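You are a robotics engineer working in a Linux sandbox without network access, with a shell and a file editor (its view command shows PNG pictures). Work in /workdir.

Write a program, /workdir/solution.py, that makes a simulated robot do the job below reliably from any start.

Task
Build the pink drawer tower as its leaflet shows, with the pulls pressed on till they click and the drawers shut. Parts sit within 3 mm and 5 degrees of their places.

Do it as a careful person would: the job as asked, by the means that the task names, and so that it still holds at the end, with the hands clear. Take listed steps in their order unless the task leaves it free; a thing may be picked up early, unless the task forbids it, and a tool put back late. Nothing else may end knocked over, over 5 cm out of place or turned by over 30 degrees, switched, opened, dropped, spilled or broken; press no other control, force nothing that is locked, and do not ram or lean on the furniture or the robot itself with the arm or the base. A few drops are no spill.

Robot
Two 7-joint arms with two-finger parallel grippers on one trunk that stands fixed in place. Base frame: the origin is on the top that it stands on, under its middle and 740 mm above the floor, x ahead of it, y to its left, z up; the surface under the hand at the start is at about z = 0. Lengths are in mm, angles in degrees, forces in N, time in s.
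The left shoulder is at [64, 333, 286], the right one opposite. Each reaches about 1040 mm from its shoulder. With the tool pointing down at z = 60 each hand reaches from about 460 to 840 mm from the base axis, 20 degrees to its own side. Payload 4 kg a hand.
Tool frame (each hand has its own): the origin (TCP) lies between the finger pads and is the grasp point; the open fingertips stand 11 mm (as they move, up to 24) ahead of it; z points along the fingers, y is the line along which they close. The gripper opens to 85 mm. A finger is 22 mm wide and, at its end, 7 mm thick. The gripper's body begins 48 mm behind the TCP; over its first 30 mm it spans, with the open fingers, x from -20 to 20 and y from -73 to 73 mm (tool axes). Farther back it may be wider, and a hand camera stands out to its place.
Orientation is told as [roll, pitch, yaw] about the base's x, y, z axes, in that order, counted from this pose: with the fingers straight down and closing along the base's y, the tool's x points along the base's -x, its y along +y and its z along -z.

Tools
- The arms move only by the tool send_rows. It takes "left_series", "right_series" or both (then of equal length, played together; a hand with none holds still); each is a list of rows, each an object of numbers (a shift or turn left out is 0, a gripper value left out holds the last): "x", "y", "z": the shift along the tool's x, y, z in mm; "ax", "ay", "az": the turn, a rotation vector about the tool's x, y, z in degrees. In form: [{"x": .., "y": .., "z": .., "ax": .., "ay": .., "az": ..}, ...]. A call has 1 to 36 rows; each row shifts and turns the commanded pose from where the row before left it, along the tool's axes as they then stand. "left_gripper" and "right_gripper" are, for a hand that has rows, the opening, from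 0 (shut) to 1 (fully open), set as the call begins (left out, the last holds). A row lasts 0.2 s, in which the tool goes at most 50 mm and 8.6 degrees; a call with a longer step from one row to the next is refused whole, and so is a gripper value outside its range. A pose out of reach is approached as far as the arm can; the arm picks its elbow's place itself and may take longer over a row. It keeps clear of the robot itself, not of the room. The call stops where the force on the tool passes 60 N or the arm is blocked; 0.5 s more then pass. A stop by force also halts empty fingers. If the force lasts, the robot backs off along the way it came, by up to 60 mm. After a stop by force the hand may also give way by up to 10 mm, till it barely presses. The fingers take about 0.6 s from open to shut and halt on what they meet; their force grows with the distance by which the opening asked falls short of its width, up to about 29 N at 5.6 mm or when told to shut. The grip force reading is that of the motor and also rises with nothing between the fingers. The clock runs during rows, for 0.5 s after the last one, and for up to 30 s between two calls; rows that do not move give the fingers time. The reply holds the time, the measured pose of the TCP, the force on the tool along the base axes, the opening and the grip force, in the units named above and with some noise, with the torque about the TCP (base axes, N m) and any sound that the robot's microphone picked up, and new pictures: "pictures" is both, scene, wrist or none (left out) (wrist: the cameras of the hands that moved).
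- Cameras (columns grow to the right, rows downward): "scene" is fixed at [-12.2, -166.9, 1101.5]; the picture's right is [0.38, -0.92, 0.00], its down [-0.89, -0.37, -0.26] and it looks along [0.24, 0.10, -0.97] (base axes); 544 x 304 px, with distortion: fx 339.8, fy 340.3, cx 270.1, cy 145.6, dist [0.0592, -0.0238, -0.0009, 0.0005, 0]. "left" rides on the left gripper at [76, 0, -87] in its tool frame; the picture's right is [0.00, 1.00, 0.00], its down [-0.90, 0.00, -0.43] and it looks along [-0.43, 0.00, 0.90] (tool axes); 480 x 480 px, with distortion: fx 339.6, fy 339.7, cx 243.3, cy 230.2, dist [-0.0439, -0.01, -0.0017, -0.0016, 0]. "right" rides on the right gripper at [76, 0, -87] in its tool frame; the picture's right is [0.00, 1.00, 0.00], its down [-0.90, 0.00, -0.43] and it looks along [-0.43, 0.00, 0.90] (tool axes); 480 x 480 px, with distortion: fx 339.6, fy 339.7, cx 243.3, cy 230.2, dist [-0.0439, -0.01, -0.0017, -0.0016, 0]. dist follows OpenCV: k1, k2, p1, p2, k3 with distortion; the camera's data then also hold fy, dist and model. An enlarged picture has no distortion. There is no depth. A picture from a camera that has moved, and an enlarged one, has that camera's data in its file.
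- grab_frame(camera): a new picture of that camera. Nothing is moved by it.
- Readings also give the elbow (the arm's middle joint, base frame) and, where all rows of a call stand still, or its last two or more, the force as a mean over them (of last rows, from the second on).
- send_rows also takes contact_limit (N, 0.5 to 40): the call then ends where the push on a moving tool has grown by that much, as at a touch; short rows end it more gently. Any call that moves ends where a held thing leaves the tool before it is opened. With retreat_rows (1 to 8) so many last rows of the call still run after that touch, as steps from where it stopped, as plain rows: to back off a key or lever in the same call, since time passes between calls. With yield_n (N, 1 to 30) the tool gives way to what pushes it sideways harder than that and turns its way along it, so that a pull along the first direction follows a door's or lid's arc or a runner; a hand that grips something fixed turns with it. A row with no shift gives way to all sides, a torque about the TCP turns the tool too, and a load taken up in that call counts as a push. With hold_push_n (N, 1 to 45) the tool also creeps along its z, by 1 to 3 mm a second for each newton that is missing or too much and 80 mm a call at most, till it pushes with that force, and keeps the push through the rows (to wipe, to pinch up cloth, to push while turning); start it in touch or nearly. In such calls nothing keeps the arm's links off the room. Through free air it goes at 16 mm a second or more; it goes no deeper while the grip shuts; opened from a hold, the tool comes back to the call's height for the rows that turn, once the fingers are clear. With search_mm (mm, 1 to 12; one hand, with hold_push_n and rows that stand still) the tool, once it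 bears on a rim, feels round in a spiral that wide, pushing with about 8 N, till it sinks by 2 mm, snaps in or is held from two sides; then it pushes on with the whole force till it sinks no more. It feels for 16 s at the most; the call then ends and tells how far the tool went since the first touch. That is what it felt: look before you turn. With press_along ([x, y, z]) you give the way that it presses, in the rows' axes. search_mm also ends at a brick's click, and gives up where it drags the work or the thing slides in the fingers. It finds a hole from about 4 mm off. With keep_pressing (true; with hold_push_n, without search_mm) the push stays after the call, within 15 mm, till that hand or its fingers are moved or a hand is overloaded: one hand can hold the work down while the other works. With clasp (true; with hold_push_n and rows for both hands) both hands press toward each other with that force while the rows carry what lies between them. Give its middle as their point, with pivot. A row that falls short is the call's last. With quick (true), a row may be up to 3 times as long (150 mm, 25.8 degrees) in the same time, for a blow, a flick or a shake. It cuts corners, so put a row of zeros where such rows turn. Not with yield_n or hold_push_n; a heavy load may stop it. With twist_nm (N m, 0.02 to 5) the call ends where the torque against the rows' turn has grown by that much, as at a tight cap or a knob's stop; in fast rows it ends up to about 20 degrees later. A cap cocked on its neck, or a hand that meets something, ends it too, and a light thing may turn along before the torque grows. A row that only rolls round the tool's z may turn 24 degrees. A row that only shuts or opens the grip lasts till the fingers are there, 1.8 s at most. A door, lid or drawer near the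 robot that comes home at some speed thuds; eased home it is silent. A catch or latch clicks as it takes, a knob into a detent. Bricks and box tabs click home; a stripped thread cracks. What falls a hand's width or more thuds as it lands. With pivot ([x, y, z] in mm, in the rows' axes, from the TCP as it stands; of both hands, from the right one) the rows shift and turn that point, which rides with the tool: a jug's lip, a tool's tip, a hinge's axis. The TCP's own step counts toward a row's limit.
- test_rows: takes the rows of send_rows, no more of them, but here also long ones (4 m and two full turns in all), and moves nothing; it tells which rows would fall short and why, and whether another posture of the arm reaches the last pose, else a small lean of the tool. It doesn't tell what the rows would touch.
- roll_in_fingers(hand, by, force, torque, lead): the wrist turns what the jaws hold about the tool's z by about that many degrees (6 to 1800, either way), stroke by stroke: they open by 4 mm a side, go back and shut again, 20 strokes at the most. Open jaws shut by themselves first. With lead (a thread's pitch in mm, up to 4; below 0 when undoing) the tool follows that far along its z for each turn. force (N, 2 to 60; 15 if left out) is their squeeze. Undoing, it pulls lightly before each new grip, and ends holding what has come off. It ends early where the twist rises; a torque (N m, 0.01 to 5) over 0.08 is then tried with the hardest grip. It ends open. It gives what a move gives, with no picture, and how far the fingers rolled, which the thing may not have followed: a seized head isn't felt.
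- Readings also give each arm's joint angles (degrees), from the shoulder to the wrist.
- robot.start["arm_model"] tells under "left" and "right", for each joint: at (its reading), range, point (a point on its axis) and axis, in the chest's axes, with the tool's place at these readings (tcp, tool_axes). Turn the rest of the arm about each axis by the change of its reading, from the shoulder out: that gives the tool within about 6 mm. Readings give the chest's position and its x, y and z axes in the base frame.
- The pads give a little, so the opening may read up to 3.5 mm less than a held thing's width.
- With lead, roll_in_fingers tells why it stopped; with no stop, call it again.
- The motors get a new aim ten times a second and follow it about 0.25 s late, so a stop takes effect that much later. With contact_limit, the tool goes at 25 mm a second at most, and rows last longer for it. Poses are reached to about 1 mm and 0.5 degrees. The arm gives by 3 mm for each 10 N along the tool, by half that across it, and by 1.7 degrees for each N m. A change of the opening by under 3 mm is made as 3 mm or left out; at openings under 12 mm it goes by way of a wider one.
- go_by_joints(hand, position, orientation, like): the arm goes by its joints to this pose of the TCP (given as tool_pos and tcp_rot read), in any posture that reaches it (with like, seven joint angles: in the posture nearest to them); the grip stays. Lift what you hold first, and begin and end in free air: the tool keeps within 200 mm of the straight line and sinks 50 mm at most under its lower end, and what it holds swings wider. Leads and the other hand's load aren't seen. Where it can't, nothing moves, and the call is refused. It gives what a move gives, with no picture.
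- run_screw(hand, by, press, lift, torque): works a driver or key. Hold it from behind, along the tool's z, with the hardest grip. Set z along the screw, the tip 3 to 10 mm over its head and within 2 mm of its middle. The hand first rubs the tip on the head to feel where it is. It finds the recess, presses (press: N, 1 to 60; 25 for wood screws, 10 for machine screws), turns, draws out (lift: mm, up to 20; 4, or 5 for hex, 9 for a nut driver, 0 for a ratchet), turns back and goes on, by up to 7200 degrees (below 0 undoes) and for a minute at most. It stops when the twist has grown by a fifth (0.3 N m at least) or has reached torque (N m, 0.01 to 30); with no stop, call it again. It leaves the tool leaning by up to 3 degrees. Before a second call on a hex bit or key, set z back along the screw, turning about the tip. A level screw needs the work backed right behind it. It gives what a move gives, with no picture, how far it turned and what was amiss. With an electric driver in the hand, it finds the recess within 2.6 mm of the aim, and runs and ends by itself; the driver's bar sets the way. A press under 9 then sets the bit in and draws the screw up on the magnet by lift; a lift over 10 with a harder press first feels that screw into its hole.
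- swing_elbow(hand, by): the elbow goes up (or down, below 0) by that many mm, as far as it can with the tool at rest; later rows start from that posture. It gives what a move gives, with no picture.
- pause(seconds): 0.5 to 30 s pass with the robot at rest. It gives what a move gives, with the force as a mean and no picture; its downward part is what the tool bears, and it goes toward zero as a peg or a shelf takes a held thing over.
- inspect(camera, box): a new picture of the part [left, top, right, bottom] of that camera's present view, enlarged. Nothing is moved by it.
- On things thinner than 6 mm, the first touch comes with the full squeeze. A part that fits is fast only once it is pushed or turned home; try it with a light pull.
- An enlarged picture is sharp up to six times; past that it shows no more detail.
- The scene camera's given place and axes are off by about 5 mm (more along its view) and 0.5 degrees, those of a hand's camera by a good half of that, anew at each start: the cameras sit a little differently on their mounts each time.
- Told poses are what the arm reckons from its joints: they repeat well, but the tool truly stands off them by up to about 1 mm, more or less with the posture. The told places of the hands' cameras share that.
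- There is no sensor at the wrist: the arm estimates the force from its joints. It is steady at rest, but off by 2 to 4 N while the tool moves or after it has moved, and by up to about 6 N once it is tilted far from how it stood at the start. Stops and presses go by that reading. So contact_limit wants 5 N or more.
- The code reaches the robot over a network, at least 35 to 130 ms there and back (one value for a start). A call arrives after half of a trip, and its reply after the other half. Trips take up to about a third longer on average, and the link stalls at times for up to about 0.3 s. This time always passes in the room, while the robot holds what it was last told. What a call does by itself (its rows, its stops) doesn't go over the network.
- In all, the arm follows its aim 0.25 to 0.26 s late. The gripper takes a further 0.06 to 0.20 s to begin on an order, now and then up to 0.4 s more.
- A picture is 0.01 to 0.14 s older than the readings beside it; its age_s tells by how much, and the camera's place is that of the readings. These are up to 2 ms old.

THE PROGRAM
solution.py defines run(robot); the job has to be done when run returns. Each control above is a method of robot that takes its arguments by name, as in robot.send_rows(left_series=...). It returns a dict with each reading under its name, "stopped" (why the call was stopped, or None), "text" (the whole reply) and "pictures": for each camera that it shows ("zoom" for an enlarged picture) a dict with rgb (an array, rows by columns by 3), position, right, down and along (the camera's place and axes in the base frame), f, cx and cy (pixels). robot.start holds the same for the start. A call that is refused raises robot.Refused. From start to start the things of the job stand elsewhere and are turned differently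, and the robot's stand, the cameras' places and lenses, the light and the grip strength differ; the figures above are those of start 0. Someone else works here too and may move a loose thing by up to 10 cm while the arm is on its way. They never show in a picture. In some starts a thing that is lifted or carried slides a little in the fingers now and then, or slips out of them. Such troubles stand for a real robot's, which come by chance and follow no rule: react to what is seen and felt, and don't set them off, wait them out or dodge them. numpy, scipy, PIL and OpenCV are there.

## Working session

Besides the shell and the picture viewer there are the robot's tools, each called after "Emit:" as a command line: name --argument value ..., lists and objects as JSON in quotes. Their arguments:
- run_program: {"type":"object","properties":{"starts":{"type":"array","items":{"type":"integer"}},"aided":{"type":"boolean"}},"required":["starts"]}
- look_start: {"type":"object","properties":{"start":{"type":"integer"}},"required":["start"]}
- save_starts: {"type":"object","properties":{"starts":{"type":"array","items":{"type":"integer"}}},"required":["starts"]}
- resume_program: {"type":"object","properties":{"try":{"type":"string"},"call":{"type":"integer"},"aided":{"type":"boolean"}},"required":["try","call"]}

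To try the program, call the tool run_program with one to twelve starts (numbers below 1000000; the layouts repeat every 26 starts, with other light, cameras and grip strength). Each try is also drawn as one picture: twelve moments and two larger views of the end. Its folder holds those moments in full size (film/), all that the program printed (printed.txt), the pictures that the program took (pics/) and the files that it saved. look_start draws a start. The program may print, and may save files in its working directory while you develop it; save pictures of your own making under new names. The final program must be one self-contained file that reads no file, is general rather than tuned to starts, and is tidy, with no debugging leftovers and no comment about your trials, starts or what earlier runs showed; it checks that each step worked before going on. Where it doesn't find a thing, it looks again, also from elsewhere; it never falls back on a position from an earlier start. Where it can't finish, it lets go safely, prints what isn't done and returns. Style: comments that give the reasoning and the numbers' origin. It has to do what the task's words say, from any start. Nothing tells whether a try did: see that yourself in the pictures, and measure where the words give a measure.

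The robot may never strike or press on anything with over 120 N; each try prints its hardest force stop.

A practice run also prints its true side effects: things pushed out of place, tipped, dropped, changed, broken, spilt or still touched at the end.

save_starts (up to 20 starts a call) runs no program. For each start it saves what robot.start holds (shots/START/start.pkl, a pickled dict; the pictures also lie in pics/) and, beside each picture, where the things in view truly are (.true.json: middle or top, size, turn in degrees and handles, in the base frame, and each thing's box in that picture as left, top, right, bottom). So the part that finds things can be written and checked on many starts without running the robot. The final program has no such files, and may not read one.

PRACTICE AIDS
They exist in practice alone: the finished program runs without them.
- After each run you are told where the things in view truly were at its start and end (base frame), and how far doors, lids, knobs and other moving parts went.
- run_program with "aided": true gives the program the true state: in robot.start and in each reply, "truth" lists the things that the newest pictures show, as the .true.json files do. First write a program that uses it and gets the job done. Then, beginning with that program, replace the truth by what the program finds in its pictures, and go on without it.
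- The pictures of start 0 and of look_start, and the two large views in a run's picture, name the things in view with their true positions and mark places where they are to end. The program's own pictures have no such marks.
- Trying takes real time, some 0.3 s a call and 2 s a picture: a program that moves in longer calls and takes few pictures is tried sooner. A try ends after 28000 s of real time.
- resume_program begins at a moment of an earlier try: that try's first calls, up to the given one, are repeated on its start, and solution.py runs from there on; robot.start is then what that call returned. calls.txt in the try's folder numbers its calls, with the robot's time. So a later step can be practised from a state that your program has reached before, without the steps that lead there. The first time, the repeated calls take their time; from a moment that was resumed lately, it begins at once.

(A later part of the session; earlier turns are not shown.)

```bash
cd /workdir && cat src/60_travel.py src/52_hunt.py dev.py t38.py t40.py
```

```text
# ------------------------------------------------------------------ getting about


class Pilot:
    """Moves the arms through free air."""

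    # By how much a way may rise, and be drawn towards the middle of the arm's reach; the shorter detours come first.
    DETOURS = sorted(itertools.product((0, 30, 70, 120, 180, 250, 330, 420), (0, 70, 160, 300)), key=lambda d: d[0] + 0.6 * d[1])

    def __init__(self, world):
        self.world, self.rig, self.parked = world, world.rig, set()

    def unfold(self):
        """Draws each hand up and back along its own arm, where the way must be free, and sets its elbow upright."""
        for arm in self.rig.arms:
            bearing, radius, z = arm.chain.polar(arm.aim)
            arm.slide(25 * Z)
            arm.line(arm.chain.at_polar(arm.aim, bearing, min(radius, 330), 400))
        for arm in self.rig.arms:
            goal = arm.aim @ turn(Z, -arm.chain.handed * arm.chain.solve([arm.aim])[0][0, 6])
            self.take_posture(arm, goal, arm.chain.solve([goal])[0][0])
            self.parked.add(arm)

    def take_posture(self, arm, pose, q):
        angles = Rotation.from_matrix((pose @ DOWN)[:3, :3]).as_euler('xyz', degrees=True)
        with contextlib.suppress(self.rig.robot.Refused):
            self.rig.call('go_by_joints', hand=arm.name, position=pose[:3, 3].tolist(), orientation=angles.tolist(),
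                          like=q.tolist())
        arm.aim = arm.pose

    def route(self, arm, goal, terrain):
        """The lowest way to the goal that keeps well over everything: up, round the shoulder and down, if need be with
        the hand upright. A long way also keeps 70 mm over the table, for someone may have moved a part into it."""
        chain, start, points = arm.chain, arm.aim, arm.points
        snug = min(2, *terrain.headroom([start, goal], points, 4)) - 1

        def clear(poses, margin, air):
            q, room = self.world.reach(arm, poses)
            reached = room.min() > min(1, room[0] - 1) and np.all(abs(np.diff(q[:, 6])) < 60)
            return reached and terrain.headroom(poses, points, margin).min() >= air

        straight = [start] + between(start, goal, 12, 5)
        if norm(rotvec(inv(start) @ goal)) < 25 and len(straight) < 16 and clear(straight, 8, arm.air - 7):
            return between(start, goal, 25, 7)
        polars = chain.polar(start), chain.polar(goal)
        upright = [flat(*pose[:3, 3], yaw_of(pose @ DOWN)) @ DOWN for pose in (start, goal)]
        for margin, ends, (rise, draw) in itertools.product((24, 12, 4), ((start, goal), upright), self.DETOURS):
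            least = [pose[2, 3] + max(0, 70 - apply(pose, points)[:, 2].min()) for pose in ends]
            a, b = (chain.at_polar(pose, bearing, radius + np.clip(380 - radius, -draw, draw), max(z, min(least) + rise))
                    for pose, (bearing, radius, _), z in zip(ends, polars, least))
            if terrain.headroom([a, b], points, margin).min() < arm.air or self.world.reach(arm, [a, b])[1].min() < 1:
                continue
            across = chain.swing(a, b, arm.joints[6])
            # Slanting legs begin with a lift, to come out from between the neighbours.
            up, down = (between(p, shift(z=min(40, (top - p)[2, 3])) @ p, 25, 7) for p, top in ((start, a), (goal, b)))
            up, down = up + between(up[-1], a, 25, 7), down + between(down[-1], b, 25, 7)
            if clear([a] + across, margin, arm.air) and clear([start] + up, 4, snug) and clear([goal] + down, 4, snug):
                return up + across + down[::-1] + [goal]
        return None

    @staticmethod
    def gap(spines, others):
        """The air between two arms. Their feet can't give way, and are left to the map of heights."""
        return spatial.cKDTree(others[:, 8:].reshape(-1, 3)).query(spines[:, 8:].reshape(-1, 3))[0].min() - 110

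    def make_way(self, arm, poses):
        """Parks the other arm high, near its own shoulder and as far as may be from these poses of `arm`."""
        other = self.rig.other(arm)
        spines, here = arm.chain.spine(arm.chain.solve(poses)[0]), arm.chain.spine(arm.joints)
        air, least = (self.gap(s, other.chain.spine(other.joints)) for s in (spines, here))
        if other in self.parked and air > 50:
            return
        terrain, side = self.world.terrain(), np.sign(other.chain.shoulder[1])
        spots = np.array([other.chain.at_polar(tool_at(side * bearing + 180 + roll, 0), side * bearing, radius, z)
                          for bearing in range(-50, 110, 10) for radius, z in ((290, 420), (380, 420), (380, 560))
                          for roll in (-90, 0, 90)])
        q, room = self.world.reach(other, spots)
        gaps = np.array([self.gap(spines, spine[None]) for spine in other.chain.spine(q)])
        better = gaps > (air + 5 if other in self.parked else min(air, 20) - 5)
        fit = better & (room > 10) & (terrain.headroom(spots, other.points, 24) > 30)
        for k in [k for k in np.argsort(0.1 * abs(q - other.joints).max(1) - np.minimum(gaps, 220)) if fit[k]][:12]:
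            path = self.route(other, spots[k], terrain)
            if path and self.gap(other.chain.spine(other.chain.solve(path)[0]), here) > min(least - 10, 0):
                self.follow(other, path)
                self.parked.add(other)
                air = gaps[k]
                break
        if air < -15:  # the links are slimmer than reckoned, and the arms keep clear of each other by themselves
            raise NoWay('the other arm has nowhere to go')

    def safe_run(self, arm, postures, poses):
        """For each posture: through how many poses the elbow stays high and off the walls, and the joints off their ends."""
        q = arm.chain.track(postures, poses).reshape(-1, 7)
        least = min(14, self.world.elbow_room(arm, arm.joints)[0] - 2)
        sideways = abs(np.sin(np.radians(q[:, 1])) * np.sin(np.radians(q[:, 2])))
        safe = (self.world.elbow_room(arm, q) > least) & (arm.chain.slack(q) > 1) & (sideways < 0.3)
        return np.cumprod(safe.reshape(-1, len(poses)), axis=1).sum(1)

    def follow(self, arm, path, beyond=()):
        """Goes along a path, and on the way sets the elbow anew before it drifts too far.
        The last posture also serves for the poses `beyond`."""
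        poses, fresh = path + list(beyond), False
        while poses:
            run = self.safe_run(arm, arm.joints, poses)[0]
            if run < min(len(poses), 6) and not fresh:
                postures = arm.chain.postures(arm.aim)
                postures = postures[self.world.elbow_room(arm, postures) > 14]
                runs, fresh = self.safe_run(arm, postures, poses) if len(postures) else [0], True
                if max(runs) > run:
                    self.take_posture(arm, arm.aim, postures[np.argmax(runs)])
                continue
            ahead = len(poses) - len(beyond)
            if ahead == 0 and (run == len(poses) or fresh):
                break
            if run == 0:
                raise NoWay(f'the {arm.name} elbow has no room')
            leg = poses[:min(ahead, run if run == len(poses) else max(1, run - 2))]
            stopped = arm.send(leg) or not arm.arrived and arm.send([arm.aim] * 4)
            if stopped:
                raise Setback(f'the {arm.name} arm was stopped: {stopped}')
            if not arm.arrived:
                arm.aim = arm.pose
                raise NoWay(f'the {arm.name} arm fell short')
            poses, fresh = poses[len(leg):], False

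    def go(self, arm, goal, then=None):
        """Takes the arm to a pose in free air, from which it may go straight on to the pose `then`."""
        path = self.route(arm, goal, self.world.terrain())
        if path is None:
            raise NoWay(f'no way for the {arm.name} arm')
        beyond = [] if then is None else between(goal, then, norm((then - goal)[:3, 3]) / 2.5 + 1, 180)
        self.make_way(arm, [arm.aim] + path + beyond)
        self.parked.discard(arm)
        self.follow(arm, path, beyond)

    def above(self, arm, pose, least=25.0):
        """The pose raised till the hand and its load are in free air."""
        terrain = self.world.terrain(pose[:3, 3], 360, 2.0)
        rises = [max(least, arm.air + 1 - terrain.headroom(pose, arm.points, margin)[0]) for margin in (12, 6, 2)]
        return shift(z=next((r for r in rises if r < 140), 70)) @ pose

    def rise(self, arm):
        """Lifts a hand into free air from wherever it has come to stand."""
        arm.aim = arm.pose
        if self.world.terrain(arm.aim[:3, 3], 360, 2.0).headroom(arm.aim, arm.points, 6)[0] < arm.air:
            arm.line(self.above(arm, arm.aim, 10), 8)

    def view(self, arms, target, distance, unlike=(), slant=0.0, toward=(0, 0, 0)):
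        """Takes a hand camera to where it sees the target clear of the fingers, from about `distance`, and `slant` degrees
        off the vertical, if it can be `toward` some side. The hand is turned otherwise than in the poses `unlike`."""
        terrain, choices = self.world.terrain(), []
        tools = np.array([tool_at(heading, pitch) for heading in range(0, 360, 20) for pitch in (-20, -8, 2, 14, 32, 50)])
        for arm in arms:
            sight = tools[:, :3, :3] @ arm.camera[:3, :3] @ unit([0, -0.2, 1])
            cost = 2.5 * (np.arccos(np.clip(-sight[:, 2], -1, 1)) - np.radians(slant)) ** 2
            cost += (lean_of(tools) / 60) ** 2 - 6 * sight @ toward
            for pose in unlike:
                cost += np.maximum(tools[:, :3, 0] @ pose[:3, 0] + 0.4, 0) ** 2
            for stretch in (1, 1.25, 1.55, 0.85):
                poses = tools.copy()
                poses[:, :3, 3] = target - stretch * distance * sight - tools[:, :3, :3] @ arm.camera[:3, 3]
                q, room = self.world.reach(arm, poses)
                total = cost + 3 * abs(np.log(stretch)) + abs(q - arm.joints).max(1) / 500 + np.maximum(1 - room / 25, 0)
                total += 0.4 * (terrain.headroom(poses, arm.points, 24) < 20) + 0.3 * (arm in self.parked)
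                fit = (room > 6) & (sight[:, 2] < -0.7) & (terrain.headroom(poses, arm.points, 12) > arm.air)
                choices += [(c, arm, pose) for c, pose in zip(total[fit], poses[fit])]
        for _, arm, pose in sorted(choices, key=lambda c: c[0])[:8]:
            with contextlib.suppress(NoWay):
                self.go(arm, pose)
                return arm
        return None


# ------------------------------------------------------------------ parts that have fallen


class Traces:
    """What one picture shows of a part that may lie anyhow: its colour, and patches and edges that belong to nothing known."""

    def __init__(self, world, part, picture):
        self.picture, colour, known = picture, part.shape.colour, world.known([part])
        coloured = cv2.morphologyEx(np.uint8(picture.colour(colour) > 0.3), cv2.MORPH_OPEN, disc(1))
        taken, lines = world.relief.covers(picture), np.zeros_like(coloured)
        for other in (p for p in known if picture.within(picture.project(p.middle), -100) and p.kind in KIT):
            if other.shape.colour == colour:
                for box in apply(other.pose, corners(other.shape.boxes + [[-1.5], [1.5]])):
                    fill(taken, picture.project(box), 1)
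                neighbours = [p.solid for p in known if 0 < norm(p.middle - other.middle) < 100]
                o = Outline(other.members, other.pose, picture, neighbours)
                for uv, scale in zip(np.int32(o.uv + 0.5), o.scale):
                    cv2.circle(lines, uv, int(1.5 * scale + 1), 1, -1)
        shown = np.uint8(picture.open_view())
        self.patches = cv2.morphologyEx(coloured & shown & (1 - taken), cv2.MORPH_OPEN, disc(1))
        edges = np.uint8(picture.edges()[0] > 0.3) & cv2.dilate(coloured, disc(2)) & shown & (1 - lines)
        self.far = [cv2.distanceTransform(1 - mask, cv2.DIST_L2, 3) for mask in (coloured | (1 - shown), self.patches, edges)]
        self.claimed, self.scale = np.float32(lines), picture.f[0] / norm(part.middle - picture.pose[:3, 3])

    def gain(self, reach):
        """For each pixel: what speaks for a point of the part's edges lying there, give or take `reach` mm."""
        colour, patch, edge = (np.minimum(far / max(reach * self.scale, 2), 1) for far in self.far)
        return np.pad((2 - patch - edge - 2 * colour)[1:-1, 1:-1], 1)


def stray_poses(part, traces, gap, doubt):
    """The few poses, turned any way and about `doubt` mm from where the part was thought to be, that best account for its traces.
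    Many random poses are tried, and the better ones are jiggled in ever smaller steps."""
    shape, dice, radius = part.shape, np.random.default_rng(0), part.shape.radius
    lengths = np.cumsum(shape.edges[:, 14])
    points = np.float32(shape.edges[np.searchsorted(lengths, np.linspace(0, 0.99, 70) * lengths[-1]), :3])

    def worth(poses, gains):
        cloud = points @ poses[:, :3, :3].transpose(0, 2, 1) + poses[:, None, :3, 3]
        total = -0.3 * gap(poses)
        for trace, gain in zip(traces, gains):
            uv = trace.picture.project(cloud)
            spread = (uv - uv.mean(1, keepdims=True)) / trace.scale / radius
            # The more of a patch it fills, the better.
            size = np.linalg.det(spread.transpose(0, 2, 1) @ spread / len(points)).clip(0) ** 0.25
            total = total + (sample(gain, uv).mean(1) + 0.8 * size) / len(traces)
        return total

    def jiggled(poses, mm, degrees):
        step = np.tile(np.eye(4), (len(poses), 1, 1))
        step[:, :3, :3] = Rotation.from_rotvec(degrees * dice.normal(size=(len(poses), 3)), degrees=True).as_matrix()
        step[:, :3, 3] = mm * dice.normal(size=(len(poses), 3))
        return poses @ shift(*shape.middle) @ step @ shift(*-shape.middle)

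    # Each pose puts some point of the part on a spot at which all pictures show a patch.
    # Half of them lie about level on one of their six faces.
    spots = part.middle + dice.normal(size=(200000, 3)) * (0.6 * doubt + 0.4 * radius)
    spots[:, 2] = 180 * dice.uniform(0, 1, len(spots)) ** 2  # the finished tower is 180 mm high
    odds = 1e-4 + np.prod([0.02 + sample(np.float32(t.patches), t.picture.project(spots)) for t in traces], axis=0)
    count = 40000
    yaws = Rotation.from_rotvec(dice.uniform(0, 2 * np.pi, (count, 1)) * Z)
    poses = np.tile(np.eye(4), (count, 1, 1))
    poses[:, :3, :3] = (yaws * Rotation.create_group('O')[dice.integers(24, size=count)]).as_matrix()
    poses = jiggled(poses, 0, dice.choice([4, 25], (count, 1)))
    poses[:, :3, 3] = dice.choice(spots, count, p=odds / odds.sum())
    poses[:, :3, 3] -= (poses[:, :3, :3] @ dice.choice(points, count)[..., None])[..., 0]
    for share, keep in ((0.2, 1200), (0.1, 600), (0.05, 300)):
        gains = [t.gain(share * radius) for t in traces]
        worths = np.concatenate([worth(some, gains) for some in np.array_split(poses, len(poses) // 2000 + 1)])
        poses, worths = poses[np.argsort(-worths)[:keep]], -np.sort(-worths)[:keep]
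        for _ in range(14400 // keep):
            size = share * dice.uniform(0, 0.6, (keep, 1))
            trials = jiggled(poses, size * radius, np.degrees(size))
            values = worth(trials, gains)
            poses[values > worths], worths = trials[values > worths], np.maximum(values, worths)
    kept = []
    for pose in poses[np.argsort(-worths)]:
        if len(kept) < 12 and all(tree.query(apply(pose, shape.hull))[0].max() > 0.1 * radius + 1 for _, tree in kept):
            kept.append((tidy(pose), spatial.cKDTree(apply(pose, shape.edges[:, :3]))))
    return [pose for pose, _ in kept]


def fit_any(world, part, pictures, doubt, guesses=()):
    """The best fit to a part that may lie any way. Turned round, turned over or tipped it looks much the same,
    so those ways are tried too, and the right way up is favoured a little."""
    shape, others = part.shape, world.solids([part])
    traces = {picture: Traces(world, part, picture) for picture in pictures}
    terrain = Terrain(others, part.middle, 3 * doubt + 2 * shape.radius, 2.0)
    reach, middle = 3 + shape.radius / 15, shift(*shape.core)

    def gap(poses):
        """0 for a part that rests on something, up to 1 for one that hovers and up to 2 for one that is sunk into it."""
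        over, under = (terrain.headroom(poses, shape.hull[::2], margin) for margin in (2, -2))
        return ramp(over, 2, 20) + 2 * ramp(under, -3, -11)

    def fit_from(pose):
        fit = best_fit(part.members, pose, pictures, (5, 5, 5, 10, 10, 10), others, shift(*(pose @ middle)[:3, 3]),
                       {k: (reach, reach / 3) for k in range(3)}, 1)
        # An edge of a known part is no sign of this one, but the two may lie side by side.
        claimed = sum(sample(traces[o.picture].claimed, uv) @ w for o, uv, w in fit.pairs)
        loss = fit.match * max(claimed / (1e-6 + sum(w.sum() for *_, w in fit.pairs)) - 0.15, 0)
        fit.old = loss  # dev
        fit.match, fit.merit = fit.match - loss, fit.merit - fit.seen * loss
        return fit

    def best(poses):
        return max(map(fit_from, poses), key=lambda f: f.merit + abs(f.merit) * (0.15 * f.pose[2, 2] - 0.5 * gap(f.pose)[0]))

    pose = best(stray_poses(part, traces.values(), gap, doubt) + list(guesses)).pose
    turned = [pose @ middle @ turn(Z, yaw) @ turn(X, flip) @ inv(middle) for yaw in range(0, 360, 90) for flip in (0, 180)]
    tipped = [levelled(Part(part.kind, pose), rest) for rest in ALL_RESTS[part.kind] if rest[2, :3] @ pose[2, :3] > 0.7]
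    return best(turned + tipped)
import json, glob, cv2, numpy as np, os
import solution as S
def load(path, mount=np.eye(4)):
    d = json.load(open(path[:-4] + '.json')); d['rgb'] = cv2.imread(path)[:, :, ::-1].copy()
    return S.Picture(d, mount)
def overlay(pic, members, pose, others=(), k=2, img=None):
    im = cv2.resize(pic.rgb[:, :, ::-1], None, fx=k, fy=k, interpolation=cv2.INTER_CUBIC) if img is None else img
    o = S.Outline(members, pose, pic, others)
    if len(o.uv):
        off, tr, _ = S.pull_of_edges(o, 1.0)
        for uv, t in zip(o.uv, tr):
            cv2.circle(im, tuple(np.round(((uv + .5) * k - .5)*8).astype(int)), 8, (0, 255, 0) if t > 0.35 else (255, 80, 0), -1, cv2.LINE_AA, 3)
    return im
def one(kind): return [(S.SHAPES[kind], np.eye(4))]
def state(run, k):
    import pickle, zlib
    d = glob.glob(f'runs/{run}*')[0]; st = pickle.load(open(f'{d}/ck{k:02d}.pkl', 'rb'))
    class R: pass
    r = R(); r.start = pickle.loads(zlib.decompress(open(d + '/start.z', 'rb').read())); r.Refused = KeyError
    job = S.Job(r); w = job.world
    w.parts = [S.Part(*p) for p in st['parts']]; w.tower = [w.parts[i] for i in st['tower']]; w.relief.heights = st['heights']
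    for a, (m, aim, _) in zip(job.rig.arms, st['arms']): a.mount, a.aim, a.told_camera = m, aim, r.start['told'][a.name]
    S.restore_seats(job, st)
    return job
def shot(job, run, name, side=1, opening=20):
    arm = job.rig.arms[side]; p = load(glob.glob(f'runs/{run}*/pics/{name}*.png')[0], arm.mount)
    p.blinds = [(p.told @ S.inv(arm.told_camera), S.finger_boxes(opening))]; return p
np.set_printoptions(suppress=True, linewidth=200, precision=2)
class Rec: pass
def fits(run, names=None):
    """The Fit inputs that a run logged."""
    import pickle
    d = glob.glob(f'runs/{run}*')[0]
    metas = [(f[:-5] + '.png', json.load(open(f))) for f in sorted(glob.glob(d + '/pics/*.json')) if 'true' not in f]
    key = np.array([m['position'] + m['along'] + [m['f']] for _, m in metas])
    out, fh = [], open(d + '/fits.pkl', 'rb')
    while True:
        try: n, name, members, prior, pics, spread, others, axes, spans, pose = pickle.load(fh)
        except EOFError: break
        if names and not name.startswith(names): continue
        r = Rec(); r.n, r.name, r.kinds, r.prior, r.spread, r.others, r.axes, r.spans, r.pose, r.run = n, name, members, prior, spread, others, axes, spans, pose, run
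        r.pics = []
        for told, f, mount, blinds, arm in pics:
            k = np.argmin(np.minimum(*(abs(key - np.r_[told[:3, 3], told[:3, 2], s * f[0]]) @ [1, 1, 1, 100, 100, 100, 1] for s in (1, 2))))
            r.pics.append((metas[k][0], mount, blinds)); r.arm = arm
        out.append(r)
    return out
def pictures(r):
    out = []
    for f, mount, blinds in r.pics:
        p = load(f, mount); p.blinds = []
        for pose, boxes in blinds:
            if len(boxes) == 13 and hasattr(S, 'finger_blinds'): boxes = S.finger_blinds(2 * boxes[6, 0, 1])
            p.blinds.append((pose, boxes))
        out.append(p)
    return out
def members(r): return [(S.SHAPES[k], T) for k, T in r.kinds]
def draw(fit, k=1.5):
    ims = []
    for o, targets, w in fit.pairs:
        im = cv2.resize(o.picture.rgb[:, :, ::-1], None, fx=k, fy=k, interpolation=cv2.INTER_CUBIC)
        for uv, t in zip(o.uv, w / o.firmness):
            cv2.circle(im, tuple(np.round(((uv + .5) * k - .5) * 8).astype(int)), 7, (0, 255, 0) if t > 0.3 else (255, 80, 0), -1, cv2.LINE_AA, 3)
        ims.append(im)
    return ims
def set_arm(job, side, pos, rot, q, w):
    a = job.rig.arms[side]; job.rig.reply = dict(job.rig.reply)
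    job.rig.reply.update({f'{a.name}_tool_pos': pos, f'{a.name}_tcp_rot': rot, f'{a.name}_joint angles': q, f'{a.name}_gripper_width': w}); a.aim = a.pose
    return a
import sys, time
from dev import *
S.log = lambda *a: None
run = '028_start152'
job = state(run, 16); w = job.world
r = fits(run, 'any_pull')[-1]
part = [p for p in w.loose if p.kind == 'pull'][0]; part.pose = r.pose; part.pose = S.settled(part)
print(part.middle, part.pose)
t = time.time()
plan = job.choose('pull', job.seats(15), [])
print(plan.arm.name, plan.width, plan.cost, plan.seat.host, S.lean_of(plan.part.pose @ plan.grip), time.time() - t)
import sys, time
from dev import *
S.log = lambda *a: None
run = '029_start173'
job = state(run, 16); w = job.world
part = [p for p in w.loose if p.kind == 'pull'][0]
for r in fits(run, 'see_pull'):
    if r.n in map(int, sys.argv[1:]):
        part.pose = r.pose; part.pose = S.settled(part); t = time.time()
        plan = job.choose('pull', job.seats(15), [])
        print(r.n, part.middle, part.pose[2], plan.arm.name, plan.width, round(plan.cost, 2), S.lean_of(plan.part.pose @ plan.grip), plan.seat.goal[2], time.time() - t, flush=True)
```

```bash
cd /workdir && W=260 ./sm 033_start172 17 17 | cut -c1-260 | head -150
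```

```text
17: drawer 2 is out by 0.43 tilt 0.0 divider R w3.0 c0.03 se.74 !stopped in row 18 (right hand): the held thing left the tool; the comm! "heard: thud" <the divider slipped out of the fingers> NOTE stray 0.73 0.0 [ 460. -258. 6. -89. 45. -41.] se.58 an.58 NOTE 
```

```bash
cd /workdir && cat sm lg; W=6000 ./sm 033_start172 17 17
```

```text
#!/bin/bash
# sm run [from [to]] : one line per step
f=$(ls -d /workdir/runs/$1* | head -1)/log.txt
python3 - "$f" "${2:-0}" "${3:-99}" <<'P'
import sys, re
k = 0; out = ['']; a, b = int(sys.argv[2]), int(sys.argv[3])
def nums(s): return [float(x) for x in re.findall(r'-?\d+\.?\d*', s.replace('np.float64', ''))]
for line in open(sys.argv[1]):
    t = line[line.find(']') + 1:].strip()
    if t.startswith('=== checkpoint'):
        k = int(t.split()[2]); out.append(f'{k}:' if a <= k <= b else ''); continue
    if not a <= k <= b: continue
    w = t.split()
    if t.startswith('PLAN'): s = f"{w[1]} {'L' if 'left' in w else 'R'} w{w[w.index('width')+1]} c{w[w.index('cost')+1]}" + (' STOP' if 'STOP' in w else '')
    elif t.startswith('fit f'): s = f"{w[2].split('_')[0][:2]}{w[4][1:]}" + (f'({w[1]})' if float(w[4]) < 0.4 else '')
    elif t.startswith('lowered'): s = 'v%.0f' % nums(t)[2]
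    elif t.startswith('slid'): v = nums(t); s = ('SLID' + str([round(x) for x in v[:6]])).replace(' ', '') if max(map(abs, v[:6])) > 2.5 else ''
    elif t.startswith('tower moved'): v = nums(t); s = ('TM' + str([round(v[i], 1) for i in (0, 1, 2, 5)])).replace(' ', '') if max(map(abs, v)) > 1.5 else ''
    elif t.startswith('CHECK'): v = nums(t); s = ('CK' + str([round(x, 1) for x in v])).replace(' ', '') if max(map(abs, v)) > 1.8 else 'ok'
    elif t.startswith('SETBACK'): s = '<' + t[8:60] + '>'
    elif t.startswith('TEXT'): s = '"' + t[5:70] + '"'
    elif t.startswith(('pressed', 'refound', 'drawer 0', 'drawer 1', 'drawer 2', 'found', 'NOTE')): s = re.sub(r' +', ' ', t)[:100]
    elif t.startswith('.') and 'STOP' in t and 'changed by as much' not in t: s = '!' + t[t.find('STOP') + 5:][:70] + '!'
    elif not line.startswith('[') and 'Error' in line: s = line.strip()
    else: s = ''
    if s: out[-1] += ' ' + s
for o in out:
    if o: print(o[:int(__import__('os').environ.get('W', 420))])
P
#!/bin/bash
# lg run [from_checkpoint [to_checkpoint]] : log without calls ; lg -c ... with calls
c=0; if [ "$1" = -c ]; then c=1; shift; fi
f=$(ls -d /workdir/runs/$1* | head -1)/log.txt
awk -v a="${2:-0}" -v b="${3:-99}" -v c=$c '/=== checkpoint/{for(i=1;i<=NF;i++) if($i=="checkpoint") k=$(i+1)} (k+0>=a && k+0<=b) { if (c || $0 !~ /    \. /  || $0 ~ /STOP/) print }' $f | sed -e 's/  */ /g' -e 's/np.float64//g' | cut -c1-${W:-200}
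17: drawer 2 is out by 0.43 tilt 0.0 divider R w3.0 c0.03 se.74 !stopped in row 18 (right hand): the held thing left the tool; the comm! "heard: thud" <the divider slipped out of the fingers> NOTE stray 0.73 0.0 [ 460. -258. 6. -89. 45. -41.] se.58 an.58 NOTE any 86 86 [ 0.01 -1. -0.1 2.91] 0.0 divider R w25.0 c17.6 STOP se.69 <the divider lies otherwise than planned for> divider R w25.0 c17.45 STOP se.67 ha.72 v0 se.67 divider R w69.0 c11.25 STOP se.67 <the divider lies otherwise than planned for> divider L w69.0 c17.24 STOP se.68 <the divider lies otherwise than planned for> divider R w69.0 c11.45 STOP se.59 <the fingers missed the divider or have it askew> to.58 TM[2.5,0.1,-0.2,0.1] ch.63 ok to.63 ch.62 ok divider L w69.0 c11.43 STOP se.18(f140) se.14(f141) an.65 NOTE any -37 139 [ 0. 1. -0.06 2.24] 0.0 <the divider lies otherwise than planned for> divider R w69.0 c10.87 STOP se.66 <the divider lies otherwise than planned for> divider L w69.0 c16.87 STOP se.63 <the divider lies otherwise than planned for> divider R w69.0 c11.18 STOP se.60 <the fingers missed the divider or have it askew> to.70 ch.70 ok to.54 TM[0.2,-5.9,0.8,0.2] ch.63 CK[1.7,-0.3,0.0,-0.3,-2.0,-0.2] divider L w69.0 c11.28 STOP se.65 <the divider lies otherwise than planned for> divider R w69.0 c12.38 STOP se.66 !stopped in row 7 (right hand): the held thing left the tool; the comma! "heard: thud" <the divider slipped out of the fingers> NOTE stray 0.69 0.0 [ 392. -218. 2. 83. -6. -7.] se.55 an.55 NOTE any 78 79 [ 0.03 -0.99 -0.1 3.17] 0.0 divider L w69.0 c7.71 STOP se.55 !stopped in row 1 (left hand): the held thing left the tool; the comman! <the fingers missed the divider or have it askew> divider R w69.0 c7.9 STOP se.22(f155) se.20(f156) an.40 NOTE any -11 4 [ 0.99 -0.01 -0.11 177.91] 0.0 <a divider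 is not where it was> NOTE stray 0.72 0.0 [ 430. -226. 2. -10. -123. 124.] se.54 an.54 NOTE any 87 88 [ 0.02 1. -0.01 1.45] 0.0 divider R w69.0 c14.08 STOP se.60 !stopped in row 26 (right hand): the held thing left the tool; the comm! "heard: thud" <the divider slipped out of the fingers>
```

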